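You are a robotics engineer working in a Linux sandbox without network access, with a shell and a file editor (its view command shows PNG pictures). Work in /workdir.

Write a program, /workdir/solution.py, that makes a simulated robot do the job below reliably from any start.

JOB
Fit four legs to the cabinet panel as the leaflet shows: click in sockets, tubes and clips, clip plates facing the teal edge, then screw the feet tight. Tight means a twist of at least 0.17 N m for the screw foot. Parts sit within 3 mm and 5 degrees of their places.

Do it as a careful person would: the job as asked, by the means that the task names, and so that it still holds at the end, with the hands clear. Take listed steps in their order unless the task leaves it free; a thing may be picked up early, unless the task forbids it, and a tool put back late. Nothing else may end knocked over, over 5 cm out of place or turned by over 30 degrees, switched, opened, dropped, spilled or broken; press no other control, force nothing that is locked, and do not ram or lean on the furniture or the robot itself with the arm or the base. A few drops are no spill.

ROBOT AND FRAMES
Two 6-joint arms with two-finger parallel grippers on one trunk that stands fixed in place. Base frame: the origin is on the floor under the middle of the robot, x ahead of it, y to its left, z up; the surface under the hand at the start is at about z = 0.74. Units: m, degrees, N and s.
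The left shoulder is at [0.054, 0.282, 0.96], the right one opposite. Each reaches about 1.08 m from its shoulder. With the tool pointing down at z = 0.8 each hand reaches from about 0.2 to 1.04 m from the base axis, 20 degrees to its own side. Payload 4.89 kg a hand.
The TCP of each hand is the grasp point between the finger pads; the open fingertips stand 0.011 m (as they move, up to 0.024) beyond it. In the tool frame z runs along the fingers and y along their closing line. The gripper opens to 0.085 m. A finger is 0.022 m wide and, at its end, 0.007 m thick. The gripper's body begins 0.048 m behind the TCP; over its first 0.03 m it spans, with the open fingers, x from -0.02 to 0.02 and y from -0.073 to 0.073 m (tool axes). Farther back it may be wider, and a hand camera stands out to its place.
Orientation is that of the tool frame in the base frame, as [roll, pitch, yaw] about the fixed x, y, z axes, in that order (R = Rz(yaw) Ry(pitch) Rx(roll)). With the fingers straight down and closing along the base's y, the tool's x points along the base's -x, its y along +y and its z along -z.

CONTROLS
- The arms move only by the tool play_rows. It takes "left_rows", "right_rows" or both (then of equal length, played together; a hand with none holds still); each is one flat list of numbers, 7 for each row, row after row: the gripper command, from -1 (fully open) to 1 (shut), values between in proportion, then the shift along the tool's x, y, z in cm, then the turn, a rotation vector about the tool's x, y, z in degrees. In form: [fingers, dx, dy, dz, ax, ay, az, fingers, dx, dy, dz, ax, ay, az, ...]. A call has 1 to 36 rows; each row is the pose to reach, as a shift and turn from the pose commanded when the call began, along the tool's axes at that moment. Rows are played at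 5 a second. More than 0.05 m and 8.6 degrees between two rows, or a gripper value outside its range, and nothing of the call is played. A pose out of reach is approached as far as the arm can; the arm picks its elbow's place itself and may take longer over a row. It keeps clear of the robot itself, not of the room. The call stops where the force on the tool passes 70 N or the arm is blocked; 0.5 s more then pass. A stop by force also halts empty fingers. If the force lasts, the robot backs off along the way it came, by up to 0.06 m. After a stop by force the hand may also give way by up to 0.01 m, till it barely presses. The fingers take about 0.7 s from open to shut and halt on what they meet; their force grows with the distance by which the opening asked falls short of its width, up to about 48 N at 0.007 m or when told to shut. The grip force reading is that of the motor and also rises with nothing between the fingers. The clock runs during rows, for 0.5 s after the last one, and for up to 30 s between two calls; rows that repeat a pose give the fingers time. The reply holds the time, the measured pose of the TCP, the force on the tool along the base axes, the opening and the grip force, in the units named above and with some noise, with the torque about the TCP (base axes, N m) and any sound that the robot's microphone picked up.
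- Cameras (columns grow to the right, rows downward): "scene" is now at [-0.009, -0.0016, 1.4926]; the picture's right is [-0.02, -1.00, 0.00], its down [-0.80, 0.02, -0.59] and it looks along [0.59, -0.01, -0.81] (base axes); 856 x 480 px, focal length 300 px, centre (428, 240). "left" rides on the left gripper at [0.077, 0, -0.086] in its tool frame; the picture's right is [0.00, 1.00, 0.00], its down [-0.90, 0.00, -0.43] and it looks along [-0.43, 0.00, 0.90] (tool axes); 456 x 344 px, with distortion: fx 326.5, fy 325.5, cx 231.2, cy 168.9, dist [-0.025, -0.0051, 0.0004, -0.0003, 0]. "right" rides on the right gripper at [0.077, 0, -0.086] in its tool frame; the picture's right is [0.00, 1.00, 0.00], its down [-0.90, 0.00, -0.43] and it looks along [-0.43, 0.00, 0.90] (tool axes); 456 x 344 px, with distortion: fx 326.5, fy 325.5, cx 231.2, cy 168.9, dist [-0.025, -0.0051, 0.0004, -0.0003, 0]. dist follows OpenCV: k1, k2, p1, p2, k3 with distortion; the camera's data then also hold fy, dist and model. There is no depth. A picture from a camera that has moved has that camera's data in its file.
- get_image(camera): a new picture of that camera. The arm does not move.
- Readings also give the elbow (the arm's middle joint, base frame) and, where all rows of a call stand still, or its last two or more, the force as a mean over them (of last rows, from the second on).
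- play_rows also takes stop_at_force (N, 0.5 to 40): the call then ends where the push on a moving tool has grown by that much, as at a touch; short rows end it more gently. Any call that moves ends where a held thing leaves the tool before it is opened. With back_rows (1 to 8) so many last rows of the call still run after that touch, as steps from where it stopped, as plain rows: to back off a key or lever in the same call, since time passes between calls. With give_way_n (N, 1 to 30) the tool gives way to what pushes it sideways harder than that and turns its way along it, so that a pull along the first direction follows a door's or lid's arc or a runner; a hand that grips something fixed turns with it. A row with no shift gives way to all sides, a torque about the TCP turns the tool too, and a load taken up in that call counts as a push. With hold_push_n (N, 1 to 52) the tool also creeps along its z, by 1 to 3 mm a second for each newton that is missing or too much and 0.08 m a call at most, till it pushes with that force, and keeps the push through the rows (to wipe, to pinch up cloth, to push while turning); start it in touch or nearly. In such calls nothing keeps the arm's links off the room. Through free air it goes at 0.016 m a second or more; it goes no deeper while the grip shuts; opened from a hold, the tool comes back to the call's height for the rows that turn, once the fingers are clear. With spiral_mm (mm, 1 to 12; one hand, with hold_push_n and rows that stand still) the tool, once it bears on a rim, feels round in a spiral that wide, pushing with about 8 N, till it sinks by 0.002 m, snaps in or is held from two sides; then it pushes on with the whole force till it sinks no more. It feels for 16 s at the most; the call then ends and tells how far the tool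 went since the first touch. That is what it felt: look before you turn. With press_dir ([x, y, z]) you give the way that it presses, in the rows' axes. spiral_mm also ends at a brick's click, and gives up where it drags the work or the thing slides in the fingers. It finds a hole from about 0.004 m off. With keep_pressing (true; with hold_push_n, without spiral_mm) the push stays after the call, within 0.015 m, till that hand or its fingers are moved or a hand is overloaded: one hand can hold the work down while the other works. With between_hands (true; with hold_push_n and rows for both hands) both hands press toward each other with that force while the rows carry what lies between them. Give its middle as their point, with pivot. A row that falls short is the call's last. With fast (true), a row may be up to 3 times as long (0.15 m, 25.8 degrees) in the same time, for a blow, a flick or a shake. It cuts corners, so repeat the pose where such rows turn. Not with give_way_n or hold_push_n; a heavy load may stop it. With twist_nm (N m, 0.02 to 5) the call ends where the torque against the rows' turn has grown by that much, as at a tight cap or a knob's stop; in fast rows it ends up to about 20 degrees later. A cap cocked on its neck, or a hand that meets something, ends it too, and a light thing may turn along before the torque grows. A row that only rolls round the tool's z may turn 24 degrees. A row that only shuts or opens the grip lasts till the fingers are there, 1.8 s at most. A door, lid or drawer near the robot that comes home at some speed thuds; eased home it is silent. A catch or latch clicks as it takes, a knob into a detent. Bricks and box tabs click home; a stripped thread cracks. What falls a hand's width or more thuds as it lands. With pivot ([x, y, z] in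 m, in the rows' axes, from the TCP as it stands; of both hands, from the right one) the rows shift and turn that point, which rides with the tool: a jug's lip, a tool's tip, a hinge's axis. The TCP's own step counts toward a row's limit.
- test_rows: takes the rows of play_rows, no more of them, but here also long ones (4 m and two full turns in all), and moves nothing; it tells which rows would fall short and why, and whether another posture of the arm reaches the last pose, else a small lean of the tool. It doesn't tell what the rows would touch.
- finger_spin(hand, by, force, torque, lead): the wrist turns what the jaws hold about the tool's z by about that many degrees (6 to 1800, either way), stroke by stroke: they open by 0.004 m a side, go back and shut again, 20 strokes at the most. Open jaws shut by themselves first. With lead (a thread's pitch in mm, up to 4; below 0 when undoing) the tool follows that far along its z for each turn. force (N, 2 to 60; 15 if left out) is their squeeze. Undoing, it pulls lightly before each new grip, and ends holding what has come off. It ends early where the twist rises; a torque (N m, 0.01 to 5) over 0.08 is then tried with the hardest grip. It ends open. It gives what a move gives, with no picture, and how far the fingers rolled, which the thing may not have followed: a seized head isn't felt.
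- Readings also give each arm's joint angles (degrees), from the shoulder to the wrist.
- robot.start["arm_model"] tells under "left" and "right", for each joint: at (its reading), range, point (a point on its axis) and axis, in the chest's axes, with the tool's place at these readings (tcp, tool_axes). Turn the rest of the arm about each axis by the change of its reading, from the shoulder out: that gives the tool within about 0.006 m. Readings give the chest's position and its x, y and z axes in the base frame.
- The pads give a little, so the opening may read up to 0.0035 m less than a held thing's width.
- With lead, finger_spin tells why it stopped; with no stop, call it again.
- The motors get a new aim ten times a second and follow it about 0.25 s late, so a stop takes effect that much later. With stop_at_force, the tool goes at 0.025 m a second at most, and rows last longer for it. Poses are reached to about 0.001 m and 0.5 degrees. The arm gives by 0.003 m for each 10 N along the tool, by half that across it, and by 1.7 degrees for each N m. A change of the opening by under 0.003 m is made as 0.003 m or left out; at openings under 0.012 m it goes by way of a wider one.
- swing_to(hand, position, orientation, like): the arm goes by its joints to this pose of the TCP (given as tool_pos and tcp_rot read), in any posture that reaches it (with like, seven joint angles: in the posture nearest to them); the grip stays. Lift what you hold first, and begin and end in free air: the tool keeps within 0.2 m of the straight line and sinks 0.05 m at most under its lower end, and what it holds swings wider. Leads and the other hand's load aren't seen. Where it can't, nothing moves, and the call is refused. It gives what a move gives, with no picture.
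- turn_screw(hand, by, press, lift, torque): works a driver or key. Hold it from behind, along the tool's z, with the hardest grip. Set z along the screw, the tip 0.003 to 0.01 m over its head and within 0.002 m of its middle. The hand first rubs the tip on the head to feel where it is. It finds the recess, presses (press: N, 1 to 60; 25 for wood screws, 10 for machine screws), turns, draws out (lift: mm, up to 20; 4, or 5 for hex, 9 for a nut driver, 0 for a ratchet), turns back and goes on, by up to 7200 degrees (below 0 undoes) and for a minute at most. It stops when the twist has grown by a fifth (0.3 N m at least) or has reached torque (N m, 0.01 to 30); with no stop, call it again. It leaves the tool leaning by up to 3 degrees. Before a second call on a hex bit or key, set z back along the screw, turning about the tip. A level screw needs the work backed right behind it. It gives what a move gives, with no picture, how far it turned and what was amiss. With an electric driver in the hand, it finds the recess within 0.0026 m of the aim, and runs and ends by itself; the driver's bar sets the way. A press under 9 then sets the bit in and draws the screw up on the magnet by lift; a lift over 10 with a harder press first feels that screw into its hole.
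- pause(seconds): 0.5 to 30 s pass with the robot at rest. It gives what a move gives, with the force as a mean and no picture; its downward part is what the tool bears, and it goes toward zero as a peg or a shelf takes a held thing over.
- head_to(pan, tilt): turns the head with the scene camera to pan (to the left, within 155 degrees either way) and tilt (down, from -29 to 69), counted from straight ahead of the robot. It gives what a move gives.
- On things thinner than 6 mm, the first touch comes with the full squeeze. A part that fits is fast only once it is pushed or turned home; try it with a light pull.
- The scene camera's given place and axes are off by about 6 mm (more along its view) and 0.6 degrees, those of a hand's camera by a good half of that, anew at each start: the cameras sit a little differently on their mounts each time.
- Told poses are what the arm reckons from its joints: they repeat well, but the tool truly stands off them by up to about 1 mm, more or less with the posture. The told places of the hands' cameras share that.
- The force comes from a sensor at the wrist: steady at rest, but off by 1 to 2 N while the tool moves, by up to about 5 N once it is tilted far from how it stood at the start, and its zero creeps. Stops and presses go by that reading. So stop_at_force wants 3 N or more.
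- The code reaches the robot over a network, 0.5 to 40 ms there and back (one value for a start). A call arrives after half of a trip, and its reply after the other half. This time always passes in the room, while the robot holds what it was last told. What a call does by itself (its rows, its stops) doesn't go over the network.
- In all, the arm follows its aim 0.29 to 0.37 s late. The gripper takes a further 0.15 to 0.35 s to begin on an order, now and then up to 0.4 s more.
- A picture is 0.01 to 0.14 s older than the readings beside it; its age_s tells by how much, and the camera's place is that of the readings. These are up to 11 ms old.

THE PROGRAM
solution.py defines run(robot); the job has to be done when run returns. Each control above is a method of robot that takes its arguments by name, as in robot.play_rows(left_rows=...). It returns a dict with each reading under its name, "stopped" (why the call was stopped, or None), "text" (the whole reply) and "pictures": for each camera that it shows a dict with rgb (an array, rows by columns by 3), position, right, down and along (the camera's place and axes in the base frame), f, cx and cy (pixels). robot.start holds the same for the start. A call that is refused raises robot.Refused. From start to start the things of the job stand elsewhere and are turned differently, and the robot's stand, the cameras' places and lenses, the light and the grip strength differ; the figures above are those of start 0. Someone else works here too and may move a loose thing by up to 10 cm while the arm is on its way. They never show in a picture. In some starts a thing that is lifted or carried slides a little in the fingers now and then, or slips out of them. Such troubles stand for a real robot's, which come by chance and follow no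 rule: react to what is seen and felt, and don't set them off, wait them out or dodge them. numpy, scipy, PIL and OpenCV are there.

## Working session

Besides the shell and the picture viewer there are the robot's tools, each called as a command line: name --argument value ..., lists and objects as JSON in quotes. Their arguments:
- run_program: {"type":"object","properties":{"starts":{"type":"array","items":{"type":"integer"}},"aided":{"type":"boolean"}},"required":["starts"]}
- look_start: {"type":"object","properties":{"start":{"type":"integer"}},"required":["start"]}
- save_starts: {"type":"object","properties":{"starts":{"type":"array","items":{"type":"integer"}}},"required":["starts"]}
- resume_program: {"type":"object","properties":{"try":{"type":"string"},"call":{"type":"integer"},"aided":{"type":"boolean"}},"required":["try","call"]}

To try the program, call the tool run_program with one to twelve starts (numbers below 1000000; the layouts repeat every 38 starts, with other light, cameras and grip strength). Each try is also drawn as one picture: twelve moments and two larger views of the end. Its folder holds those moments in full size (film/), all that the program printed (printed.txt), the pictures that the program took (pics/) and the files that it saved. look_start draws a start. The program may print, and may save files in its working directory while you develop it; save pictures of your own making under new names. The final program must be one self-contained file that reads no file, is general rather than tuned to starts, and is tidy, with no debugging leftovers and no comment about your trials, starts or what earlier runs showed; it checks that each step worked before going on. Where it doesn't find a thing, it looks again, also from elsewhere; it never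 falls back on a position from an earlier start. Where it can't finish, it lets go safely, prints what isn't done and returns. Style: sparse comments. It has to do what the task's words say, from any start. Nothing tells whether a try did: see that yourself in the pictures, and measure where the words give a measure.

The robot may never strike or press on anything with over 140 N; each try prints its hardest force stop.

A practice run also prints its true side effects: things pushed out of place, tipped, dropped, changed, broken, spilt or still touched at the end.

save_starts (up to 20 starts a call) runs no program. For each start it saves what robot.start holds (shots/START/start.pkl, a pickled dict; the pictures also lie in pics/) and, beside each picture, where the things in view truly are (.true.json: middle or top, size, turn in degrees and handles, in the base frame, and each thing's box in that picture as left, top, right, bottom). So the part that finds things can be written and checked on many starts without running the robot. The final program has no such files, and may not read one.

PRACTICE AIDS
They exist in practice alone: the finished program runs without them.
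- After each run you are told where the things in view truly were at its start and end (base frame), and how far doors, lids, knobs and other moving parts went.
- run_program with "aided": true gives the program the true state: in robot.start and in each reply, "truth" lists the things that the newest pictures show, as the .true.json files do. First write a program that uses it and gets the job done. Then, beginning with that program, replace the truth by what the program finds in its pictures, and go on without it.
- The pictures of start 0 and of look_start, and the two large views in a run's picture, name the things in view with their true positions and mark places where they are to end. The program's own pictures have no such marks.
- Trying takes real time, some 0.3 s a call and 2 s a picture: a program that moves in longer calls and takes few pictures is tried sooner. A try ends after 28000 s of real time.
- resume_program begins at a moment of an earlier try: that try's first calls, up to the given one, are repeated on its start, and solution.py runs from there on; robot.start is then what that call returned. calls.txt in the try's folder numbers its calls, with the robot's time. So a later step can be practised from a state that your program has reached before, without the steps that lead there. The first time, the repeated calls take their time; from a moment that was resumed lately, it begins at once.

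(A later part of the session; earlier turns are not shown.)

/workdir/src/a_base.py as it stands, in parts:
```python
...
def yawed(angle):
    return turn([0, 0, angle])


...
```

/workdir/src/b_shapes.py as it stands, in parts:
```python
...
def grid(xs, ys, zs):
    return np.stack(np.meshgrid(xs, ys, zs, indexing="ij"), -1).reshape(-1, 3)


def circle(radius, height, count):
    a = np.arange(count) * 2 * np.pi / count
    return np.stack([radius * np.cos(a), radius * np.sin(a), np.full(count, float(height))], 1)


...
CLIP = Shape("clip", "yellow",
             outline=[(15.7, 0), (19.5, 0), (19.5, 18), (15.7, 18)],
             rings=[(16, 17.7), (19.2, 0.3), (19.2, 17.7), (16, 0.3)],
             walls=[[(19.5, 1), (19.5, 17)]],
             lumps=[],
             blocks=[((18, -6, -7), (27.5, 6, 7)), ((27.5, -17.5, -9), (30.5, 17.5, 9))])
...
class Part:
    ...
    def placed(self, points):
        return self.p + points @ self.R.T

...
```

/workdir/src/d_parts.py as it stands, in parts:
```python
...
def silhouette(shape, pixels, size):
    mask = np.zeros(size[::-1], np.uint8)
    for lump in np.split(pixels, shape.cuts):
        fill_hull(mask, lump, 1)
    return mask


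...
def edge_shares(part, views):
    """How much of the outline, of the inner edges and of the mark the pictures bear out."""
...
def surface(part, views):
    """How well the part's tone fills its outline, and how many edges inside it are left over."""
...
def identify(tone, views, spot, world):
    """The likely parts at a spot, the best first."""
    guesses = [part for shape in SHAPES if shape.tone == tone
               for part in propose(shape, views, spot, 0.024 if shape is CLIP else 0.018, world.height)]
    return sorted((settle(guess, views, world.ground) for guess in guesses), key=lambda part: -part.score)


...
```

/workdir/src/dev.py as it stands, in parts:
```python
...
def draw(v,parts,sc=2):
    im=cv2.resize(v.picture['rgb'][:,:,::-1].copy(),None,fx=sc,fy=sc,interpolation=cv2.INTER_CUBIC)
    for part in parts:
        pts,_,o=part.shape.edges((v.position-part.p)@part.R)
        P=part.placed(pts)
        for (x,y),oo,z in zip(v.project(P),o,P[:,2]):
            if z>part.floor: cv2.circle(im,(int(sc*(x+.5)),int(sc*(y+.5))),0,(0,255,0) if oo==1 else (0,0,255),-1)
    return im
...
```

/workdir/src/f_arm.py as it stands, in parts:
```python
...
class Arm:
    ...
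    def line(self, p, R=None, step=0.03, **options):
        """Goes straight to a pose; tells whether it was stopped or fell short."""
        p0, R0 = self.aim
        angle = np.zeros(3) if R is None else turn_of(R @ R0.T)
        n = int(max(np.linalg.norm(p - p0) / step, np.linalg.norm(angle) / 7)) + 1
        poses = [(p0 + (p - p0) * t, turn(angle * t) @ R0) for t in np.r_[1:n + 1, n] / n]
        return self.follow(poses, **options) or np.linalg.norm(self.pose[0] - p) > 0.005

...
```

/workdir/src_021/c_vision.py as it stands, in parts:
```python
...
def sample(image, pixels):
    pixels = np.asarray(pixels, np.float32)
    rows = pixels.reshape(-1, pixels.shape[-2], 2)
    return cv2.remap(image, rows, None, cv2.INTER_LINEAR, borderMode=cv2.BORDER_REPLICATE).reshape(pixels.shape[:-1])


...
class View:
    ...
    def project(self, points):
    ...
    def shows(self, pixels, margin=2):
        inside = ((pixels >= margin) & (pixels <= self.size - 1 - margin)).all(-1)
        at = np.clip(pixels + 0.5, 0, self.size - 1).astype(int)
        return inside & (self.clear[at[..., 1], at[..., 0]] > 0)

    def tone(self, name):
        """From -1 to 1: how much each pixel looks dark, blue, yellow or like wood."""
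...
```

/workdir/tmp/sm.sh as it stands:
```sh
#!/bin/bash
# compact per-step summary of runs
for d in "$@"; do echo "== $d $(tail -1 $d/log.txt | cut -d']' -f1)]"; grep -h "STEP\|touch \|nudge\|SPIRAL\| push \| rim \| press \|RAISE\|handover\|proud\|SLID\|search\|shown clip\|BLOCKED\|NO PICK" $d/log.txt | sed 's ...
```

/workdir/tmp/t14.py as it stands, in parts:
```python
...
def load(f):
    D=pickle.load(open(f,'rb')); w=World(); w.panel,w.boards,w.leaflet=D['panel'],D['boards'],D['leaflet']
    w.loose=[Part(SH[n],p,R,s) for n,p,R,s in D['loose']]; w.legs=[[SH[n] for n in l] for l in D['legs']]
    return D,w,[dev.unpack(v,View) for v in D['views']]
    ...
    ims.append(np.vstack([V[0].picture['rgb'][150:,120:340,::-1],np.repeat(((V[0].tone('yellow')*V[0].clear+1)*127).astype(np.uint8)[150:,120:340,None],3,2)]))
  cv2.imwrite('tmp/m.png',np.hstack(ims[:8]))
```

run_program --starts '[32,33,34,35,36,37]' --aided true

```text
start 32: the program ran to its end; ended at 1156 s after 638 calls; force stops 0; side effects: none; picture: runs/035_start32/film.png
truly, at the start (base frame, m): cabinet bottom panel middle [0.443, -0.016, 0.749], turned -170.0 degrees; leg socket middle [0.477, 0.18, 0.759], turned 87.0 degrees; leg tube middle [0.31, 0.417, 0.762], turned 135.0 degrees; screw foot middle [0.403, 0.191, 0.773], turned 105.0 degrees; plinth clip middle [0.504, 0.407, 0.761], turned -44.0 degrees; leg socket middle [0.359, -0.296, 0.771], turned 145.0 degrees; leg tube middle [0.337, -0.209, 0.77], turned -118.0 degrees; screw foot middle [0.563, -0.446, 0.773], turned -71.0 degrees; plinth clip middle [0.489, -0.395, 0.761], turned -90.0 degrees; leg socket middle [0.405, 0.475, 0.766], turned -149.0 degrees; leg tube middle [0.49, 0.305, 0.79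], turned -90.0 degrees; screw foot middle [0.575, 0.37, 0.775], turned -90.0 degrees; leg socket middle [0.425, -0.481, 0.766], turned 7.0 degrees; leg tube middle [0.49, -0.305, 0.79], turned -90.0 degrees; screw foot middle [0.705, -0.356, 0.761], turned -72.0 degrees; leaflet middle [0.782, 0.065, 0.873], turned -94.0 degrees
truly, at the end (base frame, m): cabinet bottom panel middle [0.445, -0.014, 0.749], turned -170.0 degrees; leg socket middle [0.537, 0.071, 0.765], turned 96.0 degrees; leg tube middle [0.355, -0.107, 0.801], turned 19.0 degrees; screw foot middle [0.537, 0.071, 0.838], turned 56.0 degrees; plinth clip middle [0.536, 0.077, 0.806], turned -171.0 degrees; leg socket middle [0.562, -0.071, 0.765], turned -124.0 degrees; leg tube middle [0.562, -0.071, 0.801], turned -101.0 degrees; screw foot middle [0.355, -0.107, 0.838], turned -43.0 degrees; plinth clip middle [0.329, 0.041, 0.806], turned -171.0 degrees; leg socket middle [0.33, 0.036, 0.765], turned 16.0 degrees; leg tube middle [0.537, 0.071, 0.801], turned -92.0 degrees; screw foot middle [0.33, 0.036, 0.838], turned -159.0 degrees; leg socket middle [0.355, -0.107, 0.765], turned 127.0 degrees; leg tube middle [0.33, 0.036, 0.801], turned -76.0 degrees; screw foot middle [0.562, -0.071, 0.838], turned -68.0 degrees
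All four legs are fitted and their feet are tight.

start 33: the program ran to its end; ended at 1297 s after 709 calls; force stops 0; side effects: none; picture: runs/035_start33/film.png
truly, at the start (base frame, m): cabinet bottom panel middle [0.533, 0.002, 0.749], turned -87.0 degrees; leg socket middle [0.405, 0.274, 0.771], turned 40.0 degrees; leg tube middle [0.387, 0.359, 0.77], turned 94.0 degrees; screw foot middle [0.625, 0.27, 0.775], turned -90.0 degrees; plinth clip middle [0.539, 0.395, 0.761], turned -90.0 degrees; leg socket middle [0.461, -0.273, 0.773], turned -92.0 degrees; leg tube middle [0.635, -0.201, 0.77], turned -178.0 degrees; screw foot middle [0.39, -0.262, 0.773], turned -87.0 degrees; plinth clip middle [0.542, -0.401, 0.761], turned -92.0 degrees; leg socket middle [0.438, 0.479, 0.766], turned -7.0 degrees; leg tube middle [0.54, 0.305, 0.79], turned -90.0 degrees; screw foot middle [0.625, 0.37, 0.775], turned -90.0 degrees; leg socket middle [0.458, -0.373, 0.773], turned -92.0 degrees; leg tube middle [0.53, -0.328, 0.77], turned -73.0 degrees; screw foot middle [0.63, -0.524, 0.761], turned 135.0 degrees; parts board middle [0.53, -0.325, 0.758], turned -92.0 degrees
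truly, at the end (base frame, m): cabinet bottom panel middle [0.534, 0.001, 0.749], turned -86.0 degrees; leg socket middle [0.617, -0.099, 0.765], turned -77.0 degrees; leg tube middle [0.617, -0.099, 0.801], turned -27.0 degrees; screw foot middle [0.472, -0.108, 0.838], turned -82.0 degrees; plinth clip middle [0.453, 0.101, 0.806], turned -87.0 degrees; leg socket middle [0.459, 0.102, 0.765], turned -57.0 degrees; leg tube middle [0.604, 0.111, 0.801], turned -113.0 degrees; screw foot middle [0.459, 0.102, 0.838], turned -28.0 degrees; plinth clip middle [0.466, -0.108, 0.806], turned -86.0 degrees; leg socket middle [0.604, 0.111, 0.765], turned 158.0 degrees; leg tube middle [0.459, 0.102, 0.801], turned -120.0 degrees; screw foot middle [0.617, -0.099, 0.838], turned -157.0 degrees; leg socket middle [0.472, -0.108, 0.765], turned -27.0 degrees; leg tube middle [0.472, -0.108, 0.801], turned -59.0 degrees; screw foot middle [0.604, 0.111, 0.838], turned -79.0 degrees
All four legs are fitted and their feet are tight.

start 34: the program ran to its end; ended at 1210 s after 701 calls; force stops 0; side effects: none; picture: runs/035_start34/film.png
truly, at the start (base frame, m): cabinet bottom panel middle [0.487, -0.007, 0.749], turned -2.0 degrees; leg socket middle [0.536, 0.2, 0.759], turned 67.0 degrees; leg tube middle [0.32, 0.415, 0.759], turned -19.0 degrees; screw foot middle [0.427, 0.19, 0.757], turned -119.0 degrees; plinth clip middle [0.55, 0.419, 0.761], turned -91.0 degrees; leg socket middle [0.372, -0.377, 0.759], turned 105.0 degrees; leg tube middle [0.503, -0.236, 0.77], turned 64.0 degrees; screw foot middle [0.581, -0.231, 0.774], turned -93.0 degrees; plinth clip middle [0.544, -0.411, 0.761], turned 176.0 degrees; leg socket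 middle [0.465, 0.396, 0.773], turned -91.0 degrees; leg tube middle [0.519, 0.332, 0.77], turned 76.0 degrees; screw foot middle [0.635, 0.391, 0.775], turned -91.0 degrees; leg socket middle [0.454, -0.386, 0.773], turned -87.0 degrees; leg tube middle [0.536, -0.317, 0.79], turned -87.0 degrees; screw foot middle [0.624, -0.378, 0.775], turned -87.0 degrees; parts board middle [0.533, 0.344, 0.758], turned -91.0 degrees
truly, at the end (base frame, m): cabinet bottom panel middle [0.486, -0.007, 0.749], turned -2.0 degrees; leg socket middle [0.588, -0.08, 0.765], turned 70.0 degrees; leg tube middle [0.384, 0.073, 0.801], turned -85.0 degrees; screw foot middle [0.384, 0.073, 0.838], turned -93.0 degrees; plinth clip middle [0.378, -0.078, 0.806], turned -2.0 degrees; leg socket middle [0.594, 0.064, 0.765], turned 98.0 degrees; leg tube middle [0.594, 0.064, 0.801], turned -168.0 degrees; screw foot middle [0.588, -0.08, 0.838], turned -60.0 degrees; plinth clip middle [0.588, -0.086, 0.806], turned -2.0 degrees; leg socket middle [0.379, -0.072, 0.765], turned -115.0 degrees; leg tube middle [0.588, -0.08, 0.801], turned 120.0 degrees; screw foot middle [0.594, 0.064, 0.838], turned -91.0 degrees; leg socket middle [0.384, 0.073, 0.765], turned -77.0 degrees; leg tube middle [0.379, -0.072, 0.801], turned -27.0 degrees; screw foot middle [0.379, -0.072, 0.838], turned -9.0 degrees
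All four legs are fitted and their feet are tight.

start 35: the program ran to its end; ended at 1229 s after 696 calls; force stops 0; side effects: none; picture: runs/035_start35/film.png
truly, at the start (base frame, m): cabinet bottom panel middle [0.493, 0.014, 0.749], turned -91.0 degrees; leg socket middle [0.378, 0.271, 0.771], turned -58.0 degrees; leg tube middle [0.522, 0.449, 0.77], turned -133.0 degrees; screw foot middle [0.754, 0.287, 0.761], turned -153.0 degrees; plinth clip middle [0.538, 0.374, 0.761], turned -129.0 degrees; leg socket middle [0.387, -0.288, 0.771], turned -136.0 degrees; leg tube middle [0.534, -0.21, 0.77], turned 82.0 degrees; screw foot middle [0.398, -0.458, 0.773], turned -112.0 degrees; plinth clip middle [0.524, -0.398, 0.761], turned 12.0 degrees; leg socket middle [0.447, 0.367, 0.773], turned -89.0 degrees; leg tube middle [0.515, 0.307, 0.77], turned -21.0 degrees; screw foot middle [0.617, 0.372, 0.775], turned -89.0 degrees; leg socket middle [0.458, -0.382, 0.773], turned -89.0 degrees; leg tube middle [0.629, -0.453, 0.77], turned -19.0 degrees; screw foot middle [0.628, -0.378, 0.775], turned -89.0 degrees; parts board middle [0.527, -0.33, 0.758], turned -89.0 degrees
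truly, at the end (base frame, m): cabinet bottom panel middle [0.493, 0.014, 0.749], turned -91.0 degrees; leg socket middle [0.423, -0.091, 0.765], turned -131.0 degrees; leg tube middle [0.423, -0.091, 0.801], turned 104.0 degrees; screw foot middle [0.57, 0.118, 0.838], turned 163.0 degrees; plinth clip middle [0.42, 0.119, 0.806], turned -91.0 degrees; leg socket middle [0.568, -0.092, 0.765], turned -152.0 degrees; leg tube middle [0.425, 0.119, 0.801], turned 44.0 degrees; screw foot middle [0.423, -0.091, 0.838], turned -21.0 degrees; plinth clip middle [0.418, -0.091, 0.806], turned -90.0 degrees; leg socket middle [0.425, 0.119, 0.765], turned -88.0 degrees; leg tube middle [0.57, 0.118, 0.801], turned -46.0 degrees; screw foot middle [0.568, -0.092, 0.838], turned -81.0 degrees; leg socket middle [0.57, 0.118, 0.765], turned 11.0 degrees; leg tube middle [0.568, -0.092, 0.801], turned -99.0 degrees; screw foot middle [0.425, 0.119, 0.838], turned -52.0 degrees
All four legs are fitted and their feet are tight.

start 36: the program ran to its end; ended at 1247 s after 820 calls; force stops 0; side effects: none; picture: runs/035_start36/film.png
truly, at the start (base frame, m): cabinet bottom panel middle [0.465, 0.047, 0.749], turned -89.0 degrees; leg socket middle [0.359, 0.433, 0.759], turned 103.0 degrees; leg tube middle [0.569, 0.294, 0.769], turned -130.0 degrees; screw foot middle [0.368, 0.292, 0.757], turned -89.0 degrees; plinth clip middle [0.535, 0.473, 0.761], turned 50.0 degrees; leg socket middle [0.515, -0.188, 0.771], turned -104.0 degrees; leg tube middle [0.686, -0.426, 0.758], turned -78.0 degrees; screw foot middle [0.362, -0.226, 0.757], turned -76.0 degrees; plinth clip middle [0.544, -0.343, 0.761], turned -90.0 degrees; leg socket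 middle [0.459, 0.417, 0.773], turned -87.0 degrees; leg tube middle [0.547, 0.356, 0.79], turned -87.0 degrees; screw foot middle [0.629, 0.425, 0.775], turned -87.0 degrees; leg socket middle [0.449, -0.421, 0.766], turned 80.0 degrees; leg tube middle [0.52, -0.28, 0.77], turned 153.0 degrees; screw foot middle [0.63, -0.318, 0.775], turned -90.0 degrees; parts board middle [0.53, -0.268, 0.758], turned -90.0 degrees
truly, at the end (base frame, m): cabinet bottom panel middle [0.466, 0.049, 0.749], turned -90.0 degrees; leg socket middle [0.541, 0.155, 0.765], turned 62.0 degrees; leg tube middle [0.541, 0.155, 0.801], turned 89.0 degrees; screw foot middle [0.543, -0.055, 0.838], turned 0.0 degrees; plinth clip middle [0.392, -0.056, 0.806], turned -90.0 degrees; leg socket middle [0.398, -0.056, 0.765], turned -123.0 degrees; leg tube middle [0.398, -0.056, 0.801], turned -93.0 degrees; screw foot middle [0.541, 0.155, 0.838], turned -122.0 degrees; plinth clip middle [0.391, 0.154, 0.806], turned -90.0 degrees; leg socket middle [0.396, 0.154, 0.765], turned -103.0 degrees; leg tube middle [0.396, 0.154, 0.801], turned -134.0 degrees; screw foot middle [0.398, -0.056, 0.838], turned -143.0 degrees; leg socket middle [0.543, -0.055, 0.765], turned -137.0 degrees; leg tube middle [0.543, -0.055, 0.801], turned -112.0 degrees; screw foot middle [0.396, 0.154, 0.838], turned -49.0 degrees
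All four legs are fitted and their feet are tight.

start 37: the program ran to its end; ended at 1482 s after 872 calls; force stops 0; side effects: none; picture: runs/035_start37/film.png
truly, at the start (base frame, m): cabinet bottom panel middle [0.525, 0.0, 0.749], turned -90.0 degrees; leg socket middle [0.379, 0.204, 0.759], turned -140.0 degrees; leg tube middle [0.329, 0.379, 0.759], turned -179.0 degrees; screw foot middle [0.635, 0.174, 0.77], turned -85.0 degrees; plinth clip middle [0.542, 0.4, 0.761], turned -88.0 degrees; leg socket middle [0.381, -0.353, 0.771], turned -7.0 degrees; leg tube middle [0.381, -0.21, 0.764], turned -147.0 degrees; screw foot middle [0.578, -0.227, 0.773], turned 107.0 degrees; plinth clip middle [0.532, -0.426, 0.761], turned 66.0 degrees; leg socket middle [0.458, 0.372, 0.773], turned -88.0 degrees; leg tube middle [0.549, 0.296, 0.77], turned -96.0 degrees; screw foot middle [0.628, 0.377, 0.775], turned -88.0 degrees; leg socket middle [0.448, -0.372, 0.773], turned -96.0 degrees; leg tube middle [0.537, -0.317, 0.77], turned -23.0 degrees; screw foot middle [0.617, -0.39, 0.775], turned -96.0 degrees; parts board middle [0.523, -0.33, 0.758], turned -96.0 degrees
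truly, at the end (base frame, m): cabinet bottom panel middle [0.526, 0.0, 0.749], turned -89.0 degrees; leg socket middle [0.458, -0.106, 0.765], turned -122.0 degrees; leg tube middle [0.601, 0.105, 0.801], turned 33.0 degrees; screw foot middle [0.601, 0.105, 0.838], turned 89.0 degrees; plinth clip middle [0.452, -0.106, 0.806], turned -90.0 degrees; leg socket middle [0.601, 0.105, 0.765], turned 74.0 degrees; leg tube middle [0.456, 0.104, 0.801], turned 35.0 degrees; screw foot middle [0.456, 0.104, 0.838], turned 149.0 degrees; plinth clip middle [0.451, 0.104, 0.806], turned -89.0 degrees; leg socket middle [0.456, 0.104, 0.765], turned -101.0 degrees; leg tube middle [0.458, -0.106, 0.801], turned 105.0 degrees; screw foot middle [0.603, -0.105, 0.838], turned -111.0 degrees; leg socket middle [0.603, -0.105, 0.765], turned 26.0 degrees; leg tube middle [0.603, -0.105, 0.801], turned 148.0 degrees; screw foot middle [0.458, -0.106, 0.838], turned -72.0 degrees
All four legs are fitted and their feet are tight.
```

```bash
cd /workdir; tmp/sm.sh runs/035_start*; grep -H "put down" runs/035*/log.txt | cut -c6-130; cat tmp/build.py
```

```text
== runs/035_start32 [636 1151]
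|s0: *|s1: H *|s2: H n *|s3: P30*|t0: *|t1: *|t2: H *|t3: H *|c0: * y-1.4|c1: * y-0.7|f0: -0.7|f1: -0.6|f2: -0.4|f3: H -0.5
== runs/035_start33 [707 1291]
|s0: *|s1: *|s2: *|s3: H n *|t0: *|t1: <tube slipped out of the right hand> H *|t2: H *|t3: H *|c0: P30* y0.3|c1: P30* y1.2|f0: -0.4|f1: -0.1|f2: -0.1|f3: H -0.2
== runs/035_start34 [699 1205]
|s0: *|s1: *|s2: *|s3: *|t0: *|t1: H *|t2: H *|t3: S BLOCKED  <fingers don't get hold of the tube> BLOCKED  <fingers don't get hold of the tube> H sl *|c0: * y0.0|c1: * y0.9|f0: -0.8|f1: -0.7|f2: -0.1|f3: BLOCKED  <fingers don't get hold of the foot> BLOCKED  <fingers don't get hold of the foot> sl H sl sl n -0.5
== runs/035_start35 [694 1223]
|s0: n *|s1: *|s2: *|s3: *|t0: H *|t1: H *|t2: H *|t3: H *|c0: <fingers don't get hold of the clip> * y-0.0|c1: P30* y-0.6|f0: -0.2|f1: 0.0|f2: -0.4|f3: H -0.3
== runs/035_start36 [818 1241]
|s0: *|s1: *|s2: H n *|s3: n P30 P42*|t0: *|t1: H *|t2: H *|t3: H *|c0: P30* y-0.6|c1: P30* y-0.3|f0: 0.2|f1: -0.1|f2: S H 0.3|f3: S S 0.1
== runs/035_start37 [870 1477]
|s0: n *|s1: *|s2: *|s3: *|t0: H *|t1: H *|t2: H *|t3: S sl H sl *|c0: P30* y0.3|c1: <clip isn't seen where it lay> S S S S S S S S S S S S S S S S S S S S S S S S S P30* y-0.6|f0: -0.3|f1: -0.1|f2: -1.4|f3: H -0.1
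035_start33/log.txt:[70 112] put down tube [ 750. -325.  757.] tilt 90 score 0.11 [ 0.     0.    -0.001] 14.965
035_start33/log.txt:[401 662] put down clip [745. 340. 749.] tilt 0 score 0.15 [ 0.001  0.    -0.   ] -0.099
035_start35/log.txt:[72 111] put down tube [738. 359. 758.] tilt 90 score 0.07 [ 0.     0.001 -0.   ] 0.209
035_start35/log.txt:[94 143] put down tube [ 747. -330.  759.] tilt 90 score 0.15 [ 0.001 -0.     0.001] -15.083
035_start36/log.txt:[370 578] put down clip [ 750. -368.  749.] tilt 1 score 0.19 [-0.     0.001 -0.   ] 0.099
035_start37/log.txt:[410 646] put down clip [749. 345. 749.] tilt 0 score 0.01 [ 0.  0. -0.] 0.008
import re
out='"""Fits four legs to the cabinet panel: sockets, tubes, clips at the teal edge, then the screw feet."""\n'
for n in 'a_base b_shapes c_vision d_parts e_world f_arm g_cell h_grips i_job'.split():
    t=''.join(l for l in open(f'/workdir/src/{n}.py') if not l.rstrip().endswith('# DEV')).strip('\n')
    out+=t+'\n\n\n'
out=out.rstrip('\n')+'\n'
open('/workdir/tmp/final.py','w').write(out)
compile(out,'final','exec')
print(len(out.splitlines()),'lines; dev refs:',len(re.findall(r'\bdev\b',out)),'max width',max(map(len,out.splitlines())))
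```

```bash
cd /workdir && grep -B3 -A1 "BLOCKED" runs/035_start34/log.txt | cut -c1-170; echo; grep -A400 "STEP clip 1" runs/035_start37/log.txt | grep "clip\|RAISE" | cut -c1-110 | awk '!/search/ || NR<14' | head -30; ls runs/035_start37 | grep stock_04[5-9] | tr '\n' ' '
```

```text
[302 462]    test_rows: left hand would fall short: row 24 (row 24: the arm would meet the robot's body; short by 0.023 m and 0.0 degrees; another posture of the arm reac
[305 477] pick left tube [320. 415. 758.] tilt 84 score 0.16 | tube err [-0.1  0.2 -1. ] tilt 84 cost 4.03 lean 90.0 w 0.044 tilt 5.758
[306 477]    fresh tube [320. 415. 758.] tilt 84 score 0.16 | tube err [-0.1  0.3 -0.8] tilt 84 there 0.121
[308 479]    BLOCKED [-0.002  0.005  0.05 ]
[310 481] RAISE the fingers don't get hold of the tube
--
[322 489]    test_rows: left hand would fall short: row 32 (row 32: the arm would meet the robot's body; short by 0.023 m and 0.0 degrees; another posture of the arm reac
[325 503] pick left tube [320. 415. 759.] tilt 84 score 0.15 | tube err [-0.1 -0.  -0.2] tilt 84 cost 4.371 lean 90.0 w 0.044 tilt 5.96
[326 503]    fresh tube [320. 415. 759.] tilt 84 score 0.21 | tube err [-0.3  0.4  0.4] tilt 84 there 0.255
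[328 505]    BLOCKED [-0.001  0.004  0.037]
[330 508] RAISE the fingers don't get hold of the tube
--
[610 1045] pick left foot [427. 190. 757.] tilt 59 score 0.18 | foot err [-0.1 -0.5  0.1] tilt 59 cost 4.553 lean 30.0 w 0.065 tilt 29.079
[611 1045]    fresh foot [427. 189. 757.] tilt 59 score 0.18 | foot err [-0.1 -0.5  0.2] tilt 59 there 0.132
[613 1048]    call stopped in row 8 (left hand): the force on the tool changed by as much as was asked; the commanded pose now li []
[613 1048]    BLOCKED [-0.001 -0.009  0.016]
[615 1050] RAISE the fingers don't get hold of the foot
--
[625 1064] pick left foot [427. 189. 757.] tilt 59 score 0.12 | foot err [ 0.4 -0.6 -0.3] tilt 59 cost 4.595 lean 30.0 w 0.065 tilt 28.669
[626 1064]    fresh foot [427. 189. 756.] tilt 59 score 0.13 | foot err [ 0.4 -0.7 -0.5] tilt 59 there 0.138
[628 1067]    call stopped in row 7 (left hand): the force on the tool changed by as much as was asked; the commanded pose now li []
[628 1067]    BLOCKED [-0.001 -0.009  0.017]
[630 1070] RAISE the fingers don't get hold of the foot

[384 594] STEP clip 1
[392 606]      clip [547. 400. 760.] tilt 0 score 0.00 | clip err [-0.4 -0.3 -0.9] tilt 0
[395 612]      clip [547. 400. 761.] tilt 0 score 0.00 | clip err [-0.4 -0.3  0.1] tilt 0
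[398 620]      clip [547. 400. 761.] tilt 1 score 0.01 | clip err [-0.5 -0.6 -0. ] tilt 0
[400 632] pick left clip [547. 400. 761.] tilt 1 score 0.01 | clip err [-0.5 -0.6 -0. ] tilt 0 cost 2.453 lean
[401 632]    fresh clip [547. 399. 761.] tilt 1 score 0.01 | clip err [-0.4 -1.1  0.2] tilt 0 there -0.045
[410 646] put down clip [749. 345. 749.] tilt 0 score 0.01 [ 0.  0. -0.] 0.008
[421 657] RAISE the clip isn't seen where it lay
[429 667] search clip [0.749 0.345 0.76 ]
[435 672] search clip [0.748 0.439 0.76 ]
[441 677] search clip [0.748 0.219 0.76 ]
[447 684] search clip [0.548 0.439 0.76 ]
[453 691] search clip [0.548 0.219 0.76 ]
[598 906]      clip [750. 346. 746.] tilt 0 score 0.00 | clip err [ 1.   1.3 -2.6] tilt 0
[604 914]      clip [749. 345. 748.] tilt 0 score -0.02 | clip err [-0.2 -0.1 -1.1] tilt 0
[607 919]      clip [749. 344. 749.] tilt 1 score -0.00 | clip err [-0.9 -0.8 -0.1] tilt 0
[610 926]      clip [748. 345. 749.] tilt 1 score -0.01 | clip err [-1.2 -0.6  0. ] tilt 0
[612 932] pick left clip [748. 345. 749.] tilt 1 score -0.01 | clip err [-1.2 -0.6  0. ] tilt 0 cost 1.979 lea
[613 932]    fresh clip [748. 344. 749.] tilt 1 score -0.02 | clip err [-1.2 -0.7  0.2] tilt 0 there -0.085
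[621 946]    held left 1 clip [ 456. -147.  876.] tilt 0 score 0.72 | clip err [-0.8 -0.5 -0.2] tilt 1  shift 
[641 980]    shown clip 1 0.819 bare 1.0 [0.08  0.206] yaw -0.628
stock_0453.pkl stock_0459.pkl stock_0465.pkl stock_0473.pkl stock_0481.pkl stock_0489.pkl stock_0497.pkl 
```

```bash
cd /workdir && sed -n 1,120p src/c_vision.py; cat > tmp/t29.py <<'EOF'
from t14 import *
D,w,V=load(sys.argv[1]); at=np.array(eval(sys.argv[2]))
parts=identify('yellow',V,at,w); b=parts[0]
print(b.p,b.score,edge_shares(b,V),surface(b,V),[v.neutral for v in V])
ims=[]
for v in V[:3]:
    c=v.project(b.p).astype(int); a=dev.draw(v,[],3); t=cv2.resize(np.repeat(((v.tone('yellow')+1)*127).astype(np.uint8)[...,None],3,2),None,fx=3,fy=3)
    cut=lambda im:im[3*(c[1]-55):3*(c[1]+55),3*(c[0]-70):3*(c[0]+70)]
    ims.append(np.vstack([cut(a),cut(t)]))
    print(v.picture['rgb'][c[1]-40:c[1]+40:8,c[0]].tolist())
cv2.imwrite('tmp/m.png',np.hstack(ims))
EOF
python tmp/t29.py runs/035_start37/stock_0421.pkl '[0.749,0.345,0.76]'
```

```text
from b_shapes import *  # DEV


def sample(image, pixels):
    pixels = np.asarray(pixels, np.float32)
    rows = pixels.reshape(-1, pixels.shape[-2], 2)
    return cv2.remap(image, rows, None, cv2.INTER_LINEAR, borderMode=cv2.BORDER_REPLICATE).reshape(pixels.shape[:-1])


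def fill_hull(image, pixels, value):
    hull = cv2.convexHull(np.round(np.clip(pixels, -3000, 3000) * 16).astype(np.int32))
    cv2.fillConvexPoly(image, hull, value, shift=4)


def camera_pose(picture):
    axes = np.array([picture["right"], picture["down"], picture["along"]], float).T
    return np.array(picture["position"], float), Rotation.from_matrix(axes).as_matrix()


class View:
    """A picture, the pose of its camera, and how much each pixel looks like each material."""

    def __init__(self, picture, neutral=0.0, pose=None):
        rgb = picture["rgb"].astype(np.float32)
        self.focal = np.array([picture["f"], picture.get("fy", picture["f"])])
        self.centre = np.array([picture["cx"], picture["cy"]])
        self.dist = np.array(picture.get("dist", np.zeros(5)), float)
        self.told = self.position, self.axes = pose or camera_pose(picture)
        self.size = np.array(rgb.shape[1::-1])
        self.gray = cv2.GaussianBlur(rgb.mean(2), (0, 0), 0.7)
        log = np.log(cv2.GaussianBlur(rgb, (0, 0), 1.0) + 4)
        self.blue = log[..., 2] - (log[..., 0] + log[..., 1]) / 2
        self.green = log[..., 1] - log[..., 0]
        self.neutral, self.tones, self.ridges = neutral, {}, None
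        self.picture = picture  # DEV
        self.clear = np.ones(self.gray.shape, np.uint8)

    def correct(self, fix):
        self.position, self.axes = self.told[0] + self.told[1] @ fix[:3], self.told[1] @ turn(fix[3:6])

    def halved(self):
        """The view at half the resolution, for things close to the lens."""
        view = copy.copy(self)
        view.full = self  # DEV
        view.gray, view.blue, view.green, clear = (cv2.resize(image, None, fx=0.5, fy=0.5, interpolation=cv2.INTER_AREA)
                                                   for image in (self.gray, self.blue, self.green, self.clear * 255))
        view.clear, view.tones, view.ridges = clear // 255, {}, None
        view.focal, view.centre, view.size = self.focal / 2, self.centre / 2 - 0.25, self.size // 2
        return view

    def cover(self, lumps, margin=2):
        mask = np.zeros_like(self.clear)
        for lump in lumps:
            lump = lump[(lump - self.position) @ self.axes[:, 2] > 0.005]
            if len(lump):
                fill_hull(mask, self.project(lump), 1)
        self.clear = self.clear & (1 - cv2.dilate(mask, np.ones((2 * margin + 1,) * 2, np.uint8)))

    def project(self, points):
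        c = (np.asarray(points) - self.position) @ self.axes
        n = np.clip(c[..., :2] / np.maximum(c[..., 2:], 1e-3), -3, 3)
        k1, k2, p1, p2, k3 = self.dist
        x, y = n[..., 0], n[..., 1]
        r = np.minimum(x * x + y * y, 1.5)
        gain = 1 + r * (k1 + r * (k2 + r * k3))
        bent = np.stack([x * gain + 2 * p1 * x * y + p2 * (r + 2 * x * x),
                         y * gain + 2 * p2 * x * y + p1 * (r + 2 * y * y)], -1)
        return bent * self.focal + self.centre

    def on_level(self, pixels, z):
        n = ((np.asarray(pixels, float) - self.centre) / self.focal).reshape(-1, 1, 2)
        n = cv2.undistortPoints(n, np.eye(3), self.dist).reshape(-1, 2)
        rays = np.c_[n, np.ones(len(n))] @ self.axes.T
        return self.position + rays * (z - self.position[2]) / np.minimum(rays[:, 2:], -1e-3)

    def shows(self, pixels, margin=2):
        inside = ((pixels >= margin) & (pixels <= self.size - 1 - margin)).all(-1)
        at = np.clip(pixels + 0.5, 0, self.size - 1).astype(int)
        return inside & (self.clear[at[..., 1], at[..., 0]] > 0)

    def tone(self, name):
        """From -1 to 1: how much each pixel looks dark, blue, yellow or like wood."""
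        if name not in self.tones:
            blue = self.blue - self.neutral
            wood = (blue < -0.2) & (self.gray > 55) & (self.clear > 0)
            level = np.median(self.gray[wood]) if wood.mean() > 0.03 else 0.6 * np.percentile(self.gray, 80)
            gray = self.gray / level
            if name == "wood":
                tone = np.tanh((-0.17 - blue) / 0.06)
            elif name == "yellow":
                tone = np.minimum(np.tanh((-0.62 - blue) / 0.12), np.tanh((self.green - 0.36 * blue - 0.03) / 0.06))
            elif name == "dark":
                tone = np.tanh((0.72 + np.clip(blue + 0.12, -0.3, 0) * 1.3 - gray) / 0.1)
            else:
                tone = np.tanh((blue - 0.026) / 0.02)
                tone = np.where(blue > -0.1, np.maximum(tone, np.clip((0.8 - gray) * 6, -1, 0.1)), tone)
                tone = np.minimum(tone, np.clip((gray - 0.55) * 6, -0.3, 1))
            self.tones[name] = tone.astype(np.float32)
        return self.tones[name]


def find_holes(view):
    """Middles of the round holes in bright surfaces, taken at the panel's level."""
    size = int(view.focal[0] * 0.028 / (view.position[2] - PANEL_TOP)) | 1
    ground = cv2.morphologyEx(view.gray, cv2.MORPH_CLOSE, np.ones((size, size), np.uint8))
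    mask = (view.gray < 0.72 * ground) & (ground > 0.6 * np.percentile(ground, 97))
    _, _, stats, middles = cv2.connectedComponentsWithStats(mask.astype(np.uint8))
    spokes, radii, found = circle(1, 0, 24), np.arange(0.004, 0.012, 0.0001), []
    design = np.c_[spokes[:, :2], np.ones(24)]
    for area, middle in zip(stats[1:, 4], middles[1:]):
        at = view.on_level([middle], PANEL_TOP)[0]
        rim = view.project(at + 0.008 * spokes)
        if not view.shows(rim, 4).all() or not 0.5 < area / (cv2.contourArea(rim.astype(np.float32)) + 1e-6) < 1.7:
            continue
        for _ in range(2):
            profile = sample(view.gray, view.project(at + spokes[:, None] * radii[:, None]))
            r = radii[ndimage.gaussian_filter1d(profile, 6, axis=1, order=1).argmax(1)]
            fit = np.linalg.lstsq(design, r, rcond=None)[0]
            at = at + [fit[0], fit[1], 0]
        if np.std(r - design @ fit) < 0.0002 + 0.4 * np.linalg.norm(view.position - at) / view.focal[0]:
[0.749 0.345 0.748] -0.0010524211472273948 [0.853 0.818 0.927] (np.float32(-0.6102625), np.float64(0.0887572170115506)) [-0.2825264753103256, -0.2825264753103256, -0.2825264753103256]
[[124, 72, 12], [185, 117, 30], [196, 122, 28], [105, 60, 18], [80, 49, 32], [84, 53, 34], [81, 50, 32], [62, 36, 15], [90, 48, 2], [91, 52, 24]]
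[[158, 100, 67], [146, 92, 64], [201, 132, 53], [49, 28, 13], [89, 56, 36], [106, 68, 46], [111, 71, 49], [108, 68, 48], [237, 164, 69], [90, 55, 33]]
[[122, 75, 47], [107, 67, 42], [100, 56, 5], [159, 98, 21], [55, 33, 18], [63, 36, 20], [54, 30, 17], [49, 26, 1], [65, 33, 1], [83, 47, 20]]
```

View /workdir/tmp/m.png

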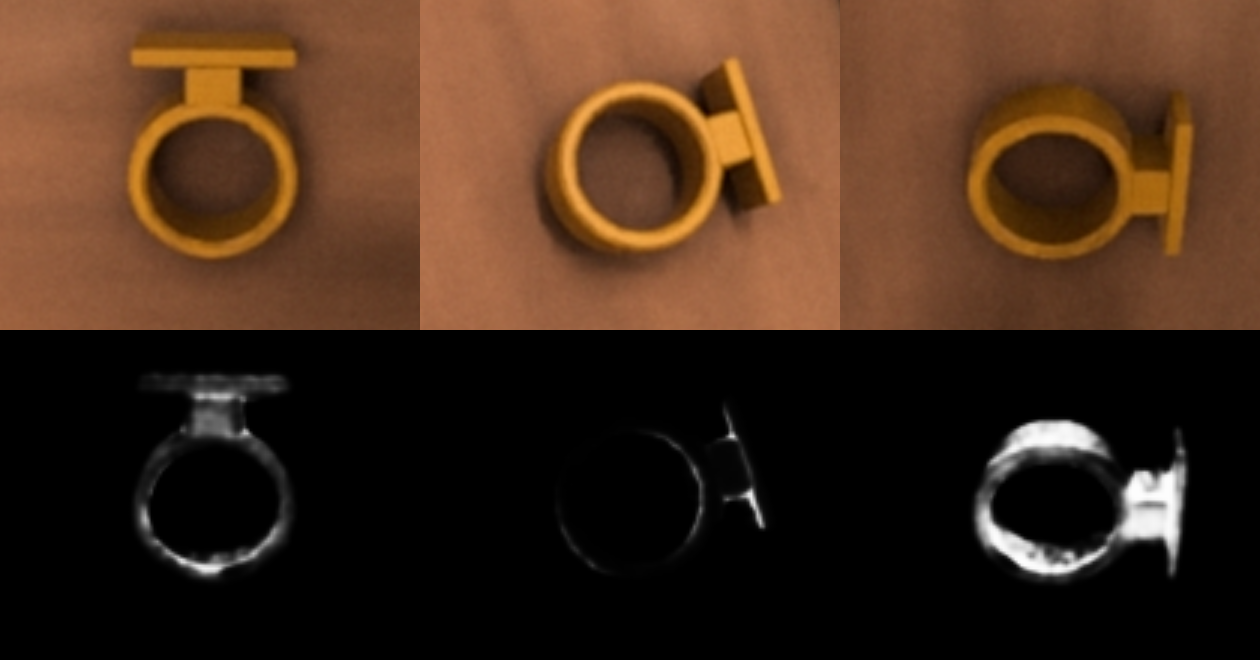

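```bash
cd /workdir && grep -n "def panel_tint" -A8 src/c_vision.py; grep -n "def tealness" -A14 src/c_vision.py; grep -n "neutral\|\.green" src/[c-i]*.py | cut -c1-150; cat > tmp/t30.py <<'EOF'
from t14 import *
out=[]
for d in sorted(glob.glob('runs/02[248]_start*')+glob.glob('runs/03[345]_start*')):
    G={}
    for f in sorted(glob.glob(d+'/over_*.pkl'))[:8]:
        D,w,V=load(f); v=V[0]
        pts=w.panel[0]+grid(np.linspace(-0.08,0.08,9),np.linspace(-0.1,0.1,9),[0])@yawed(w.panel[1]).T
        px=v.project(pts); px=px[v.shows(px)]
        G.setdefault(v.neutral,[]).append(np.median(sample(v.green,px[None])))
    C={}
    for f in sorted(glob.glob(d+'/stock_*.pkl')):
        D,w,V=load(f)
        for v in V:
            if v.neutral not in G: continue
            c=C.setdefault(v.neutral,[[],[]])
            allm=np.zeros(v.gray.shape,np.uint8)
            for t in D['truth'] or []:
                if 'clip' in t['name']: cv2.circle(allm,tuple(np.clip(v.project(np.array(t['centre'])),-999,999).astype(int).tolist()),70,1,-1)
            for p in w.loose:
                if p.shape is CLIP and v.shows(v.project(p.p),40) and any('clip' in t['name'] and np.linalg.norm(t['centre']-p.p)<0.008 for t in D['truth']):
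                    m=cv2.erode(silhouette(CLIP,v.project(p.placed(CLIP.hull)),v.size)&v.clear,np.ones((3,3),np.uint8))>0
                    c[0].append(np.c_[v.blue[m],v.green[m],v.gray[m]])
            m=(allm==0)&(v.clear>0)&(v.blue-v.neutral<-0.25); m[1::3]=0; m[2::3]=0; m[:,1::3]=0; m[:,2::3]=0
            c[1].append(np.c_[v.blue[m],v.green[m],v.gray[m]][::3])
    for n,(a,b) in C.items():
        if a: out.append((d[5:],n,np.median(G[n]),np.vstack(a),np.vstack(b)))
pickle.dump(out,open('tmp/colours.pkl','wb')); print(len(out))
EOF
time python tmp/t30.py
```

```text
168:def panel_tint(view, p, yaw):
169-    at = view.project(p + grid(np.linspace(-0.08, 0.08, 9), np.linspace(-0.06, 0.06, 9), [0]) @ yawed(yaw).T)
170-    return float(np.median(sample(view.blue, at)[view.shows(at)])) + 0.028
171-
172-
173-def tealness(views, p, yaw):
174-    """How much greener than the panel the long edge on the side of the panel's -y is."""
175-    total = 0.0
176-    for view in views:
173:def tealness(views, p, yaw):
174-    """How much greener than the panel the long edge on the side of the panel's -y is."""
175-    total = 0.0
176-    for view in views:
177-        strip = grid(np.linspace(-0.13, 0.13, 27), np.linspace(-0.13, -0.118, 13), [0]).reshape(27, 13, 3)
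178-        at = view.project(p + strip @ yawed(yaw).T)
179-        green, seen = sample(view.green, at), view.shows(at).all(1)
180-        total += np.clip(green.max(1) - green[:, -1] - 0.04, 0, 0.2)[seen].sum()
181-    return total
182-
183-
184-def mean_tone(views, name, points, maps=None):
185-    total, count = 0.0, 0.0
186-    for k, view in enumerate(views):
187-        at = view.project(points)
src/c_vision.py:23:    def __init__(self, picture, neutral=0.0, pose=None):
src/c_vision.py:33:        self.green = log[..., 1] - log[..., 0]
src/c_vision.py:34:        self.neutral, self.tones, self.ridges = neutral, {}, None
src/c_vision.py:45:        view.gray, view.blue, view.green, clear = (cv2.resize(image, None, fx=0.5, fy=0.5, interpolation=cv2.INTER_AREA)
src/c_vision.py:46:                                                   for image in (self.gray, self.blue, self.green, self.clear * 255))
src/c_vision.py:84:            blue = self.blue - self.neutral
src/c_vision.py:91:                tone = np.minimum(np.tanh((-0.62 - blue) / 0.12), np.tanh((self.green - 0.36 * blue - 0.03) / 0.06))
src/c_vision.py:179:        green, seen = sample(view.green, at), view.shows(at).all(1)
src/dev.py:25:def pack(v): return dict(picture=v.picture,position=v.position,axes=v.axes,neutral=v.neutral,clear=np.packbits(v.clear),tool=v.tool)
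src/dev.py:27:    v=View(d['picture'],d['neutral']); v.position,v.axes,v.tool=d['position'],d['axes'],d['tool']
src/f_arm.py:17:        self.fix, self.neutral = np.zeros(6), 0.0
src/f_arm.py:200:        view = View(picture, self.neutral, (p + R @ self.mount[0], R @ self.mount[1]))
src/g_cell.py:47:                scene.neutral = panel_tint(scene, *world.panel)
src/g_cell.py:79:                arm.neutral = float(np.median([panel_tint(view, *found[1:]) for view in views]))
84
real	0m13.303s
user	0m11.680s
sys	0m0.924s
```

```bash
cd /workdir && cat > tmp/t31.py <<'EOF'
import pickle,numpy as np,cv2
np.set_printoptions(precision=2,suppress=True,linewidth=200)
O=pickle.load(open('tmp/colours.pkl','rb'))
N=np.array([(n,g) for _,n,g,_,_ in O]); print('neutral range',N.min(0),N.max(0),'median',np.median(N,0))
def ev(name,f):
    r=np.array([(f(a[:,0]-n,a[:,1],g,a[:,2]).mean(),(f(b[:,0]-n,b[:,1],g,b[:,2])>0).mean()*1e3) for _,n,g,a,b in O])
    print(name,'clip pct',np.percentile(r[:,0],[0,3,10,50]),'false/1000',np.percentile(r[:,1],[50,90,97,100]))
ev('now',lambda b,G,g,y:np.minimum(np.tanh((-0.62-b)/0.12),np.tanh((G-0.36*b-0.03)/0.06)))
for k in (0.36,0.3,0.25):
  for c in (0.08,0.04,0,-0.04,-0.08):
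    ev(f'k{k} c{c}',lambda b,G,g,y:np.minimum(np.tanh((-0.62-b)/0.12),np.tanh((G-g-k*b-c)/0.06)))
im=np.full((500,900,3),255,np.uint8); rng=np.random.default_rng(0)
for _,n,g,a,b in O:
    for P,col in ((b,(255,0,0)),(a,(0,0,255))):
        for x,y,_ in P[rng.integers(len(P),size=250)]:
            im[int(np.clip(100-(y-g)*400,0,499)),int(np.clip(880+(x-n)*300,0,899))]=col
for x in np.arange(0,3,0.5): cv2.line(im,(int(880-x*300),0),(int(880-x*300),499),(200,200,200))
for y in np.arange(0,1,0.2): cv2.line(im,(0,int(100+y*400)),(899,int(100+y*400)),(200,200,200))
cv2.imwrite('tmp/m.png',im)
EOF
python tmp/t31.py
```

```text
neutral range [-0.28 -0.24] [0.08 0.05] median [-0.05 -0.03]
now clip pct [-0.54  0.24  0.46  0.62] false/1000 [0.   0.08 0.18 0.3 ]
k0.36 c0.08 clip pct [0.42 0.43 0.46 0.56] false/1000 [0.   0.04 0.13 0.25]
k0.36 c0.04 clip pct [0.53 0.57 0.61 0.69] false/1000 [0.   0.12 0.26 0.42]
k0.36 c0 clip pct [0.56 0.62 0.65 0.73] false/1000 [0.   0.13 0.26 0.43]
k0.36 c-0.04 clip pct [0.57 0.62 0.66 0.74] false/1000 [0.   0.13 0.26 0.45]
k0.36 c-0.08 clip pct [0.57 0.63 0.66 0.74] false/1000 [0.05 0.22 0.31 0.53]
k0.3 c0.08 clip pct [-0.03  0.03  0.09  0.2 ] false/1000 [0.   0.   0.01 0.2 ]
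k0.3 c0.04 clip pct [0.35 0.37 0.39 0.49] false/1000 [0.   0.02 0.11 0.22]
k0.3 c0 clip pct [0.51 0.55 0.58 0.66] false/1000 [0.   0.12 0.26 0.42]
k0.3 c-0.04 clip pct [0.56 0.61 0.64 0.72] false/1000 [0.   0.13 0.26 0.43]
k0.3 c-0.08 clip pct [0.57 0.62 0.65 0.74] false/1000 [0.   0.13 0.26 0.45]
k0.25 c0.08 clip pct [-0.49 -0.46 -0.41 -0.31] false/1000 [0.   0.   0.   0.03]
k0.25 c0.04 clip pct [-0.09 -0.05  0.    0.12] false/1000 [0.   0.   0.01 0.2 ]
k0.25 c0 clip pct [0.32 0.33 0.36 0.46] false/1000 [0.   0.02 0.11 0.22]
k0.25 c-0.04 clip pct [0.49 0.54 0.57 0.65] false/1000 [0.   0.12 0.26 0.42]
k0.25 c-0.08 clip pct [0.55 0.61 0.64 0.72] false/1000 [0.   0.13 0.26 0.43]
```

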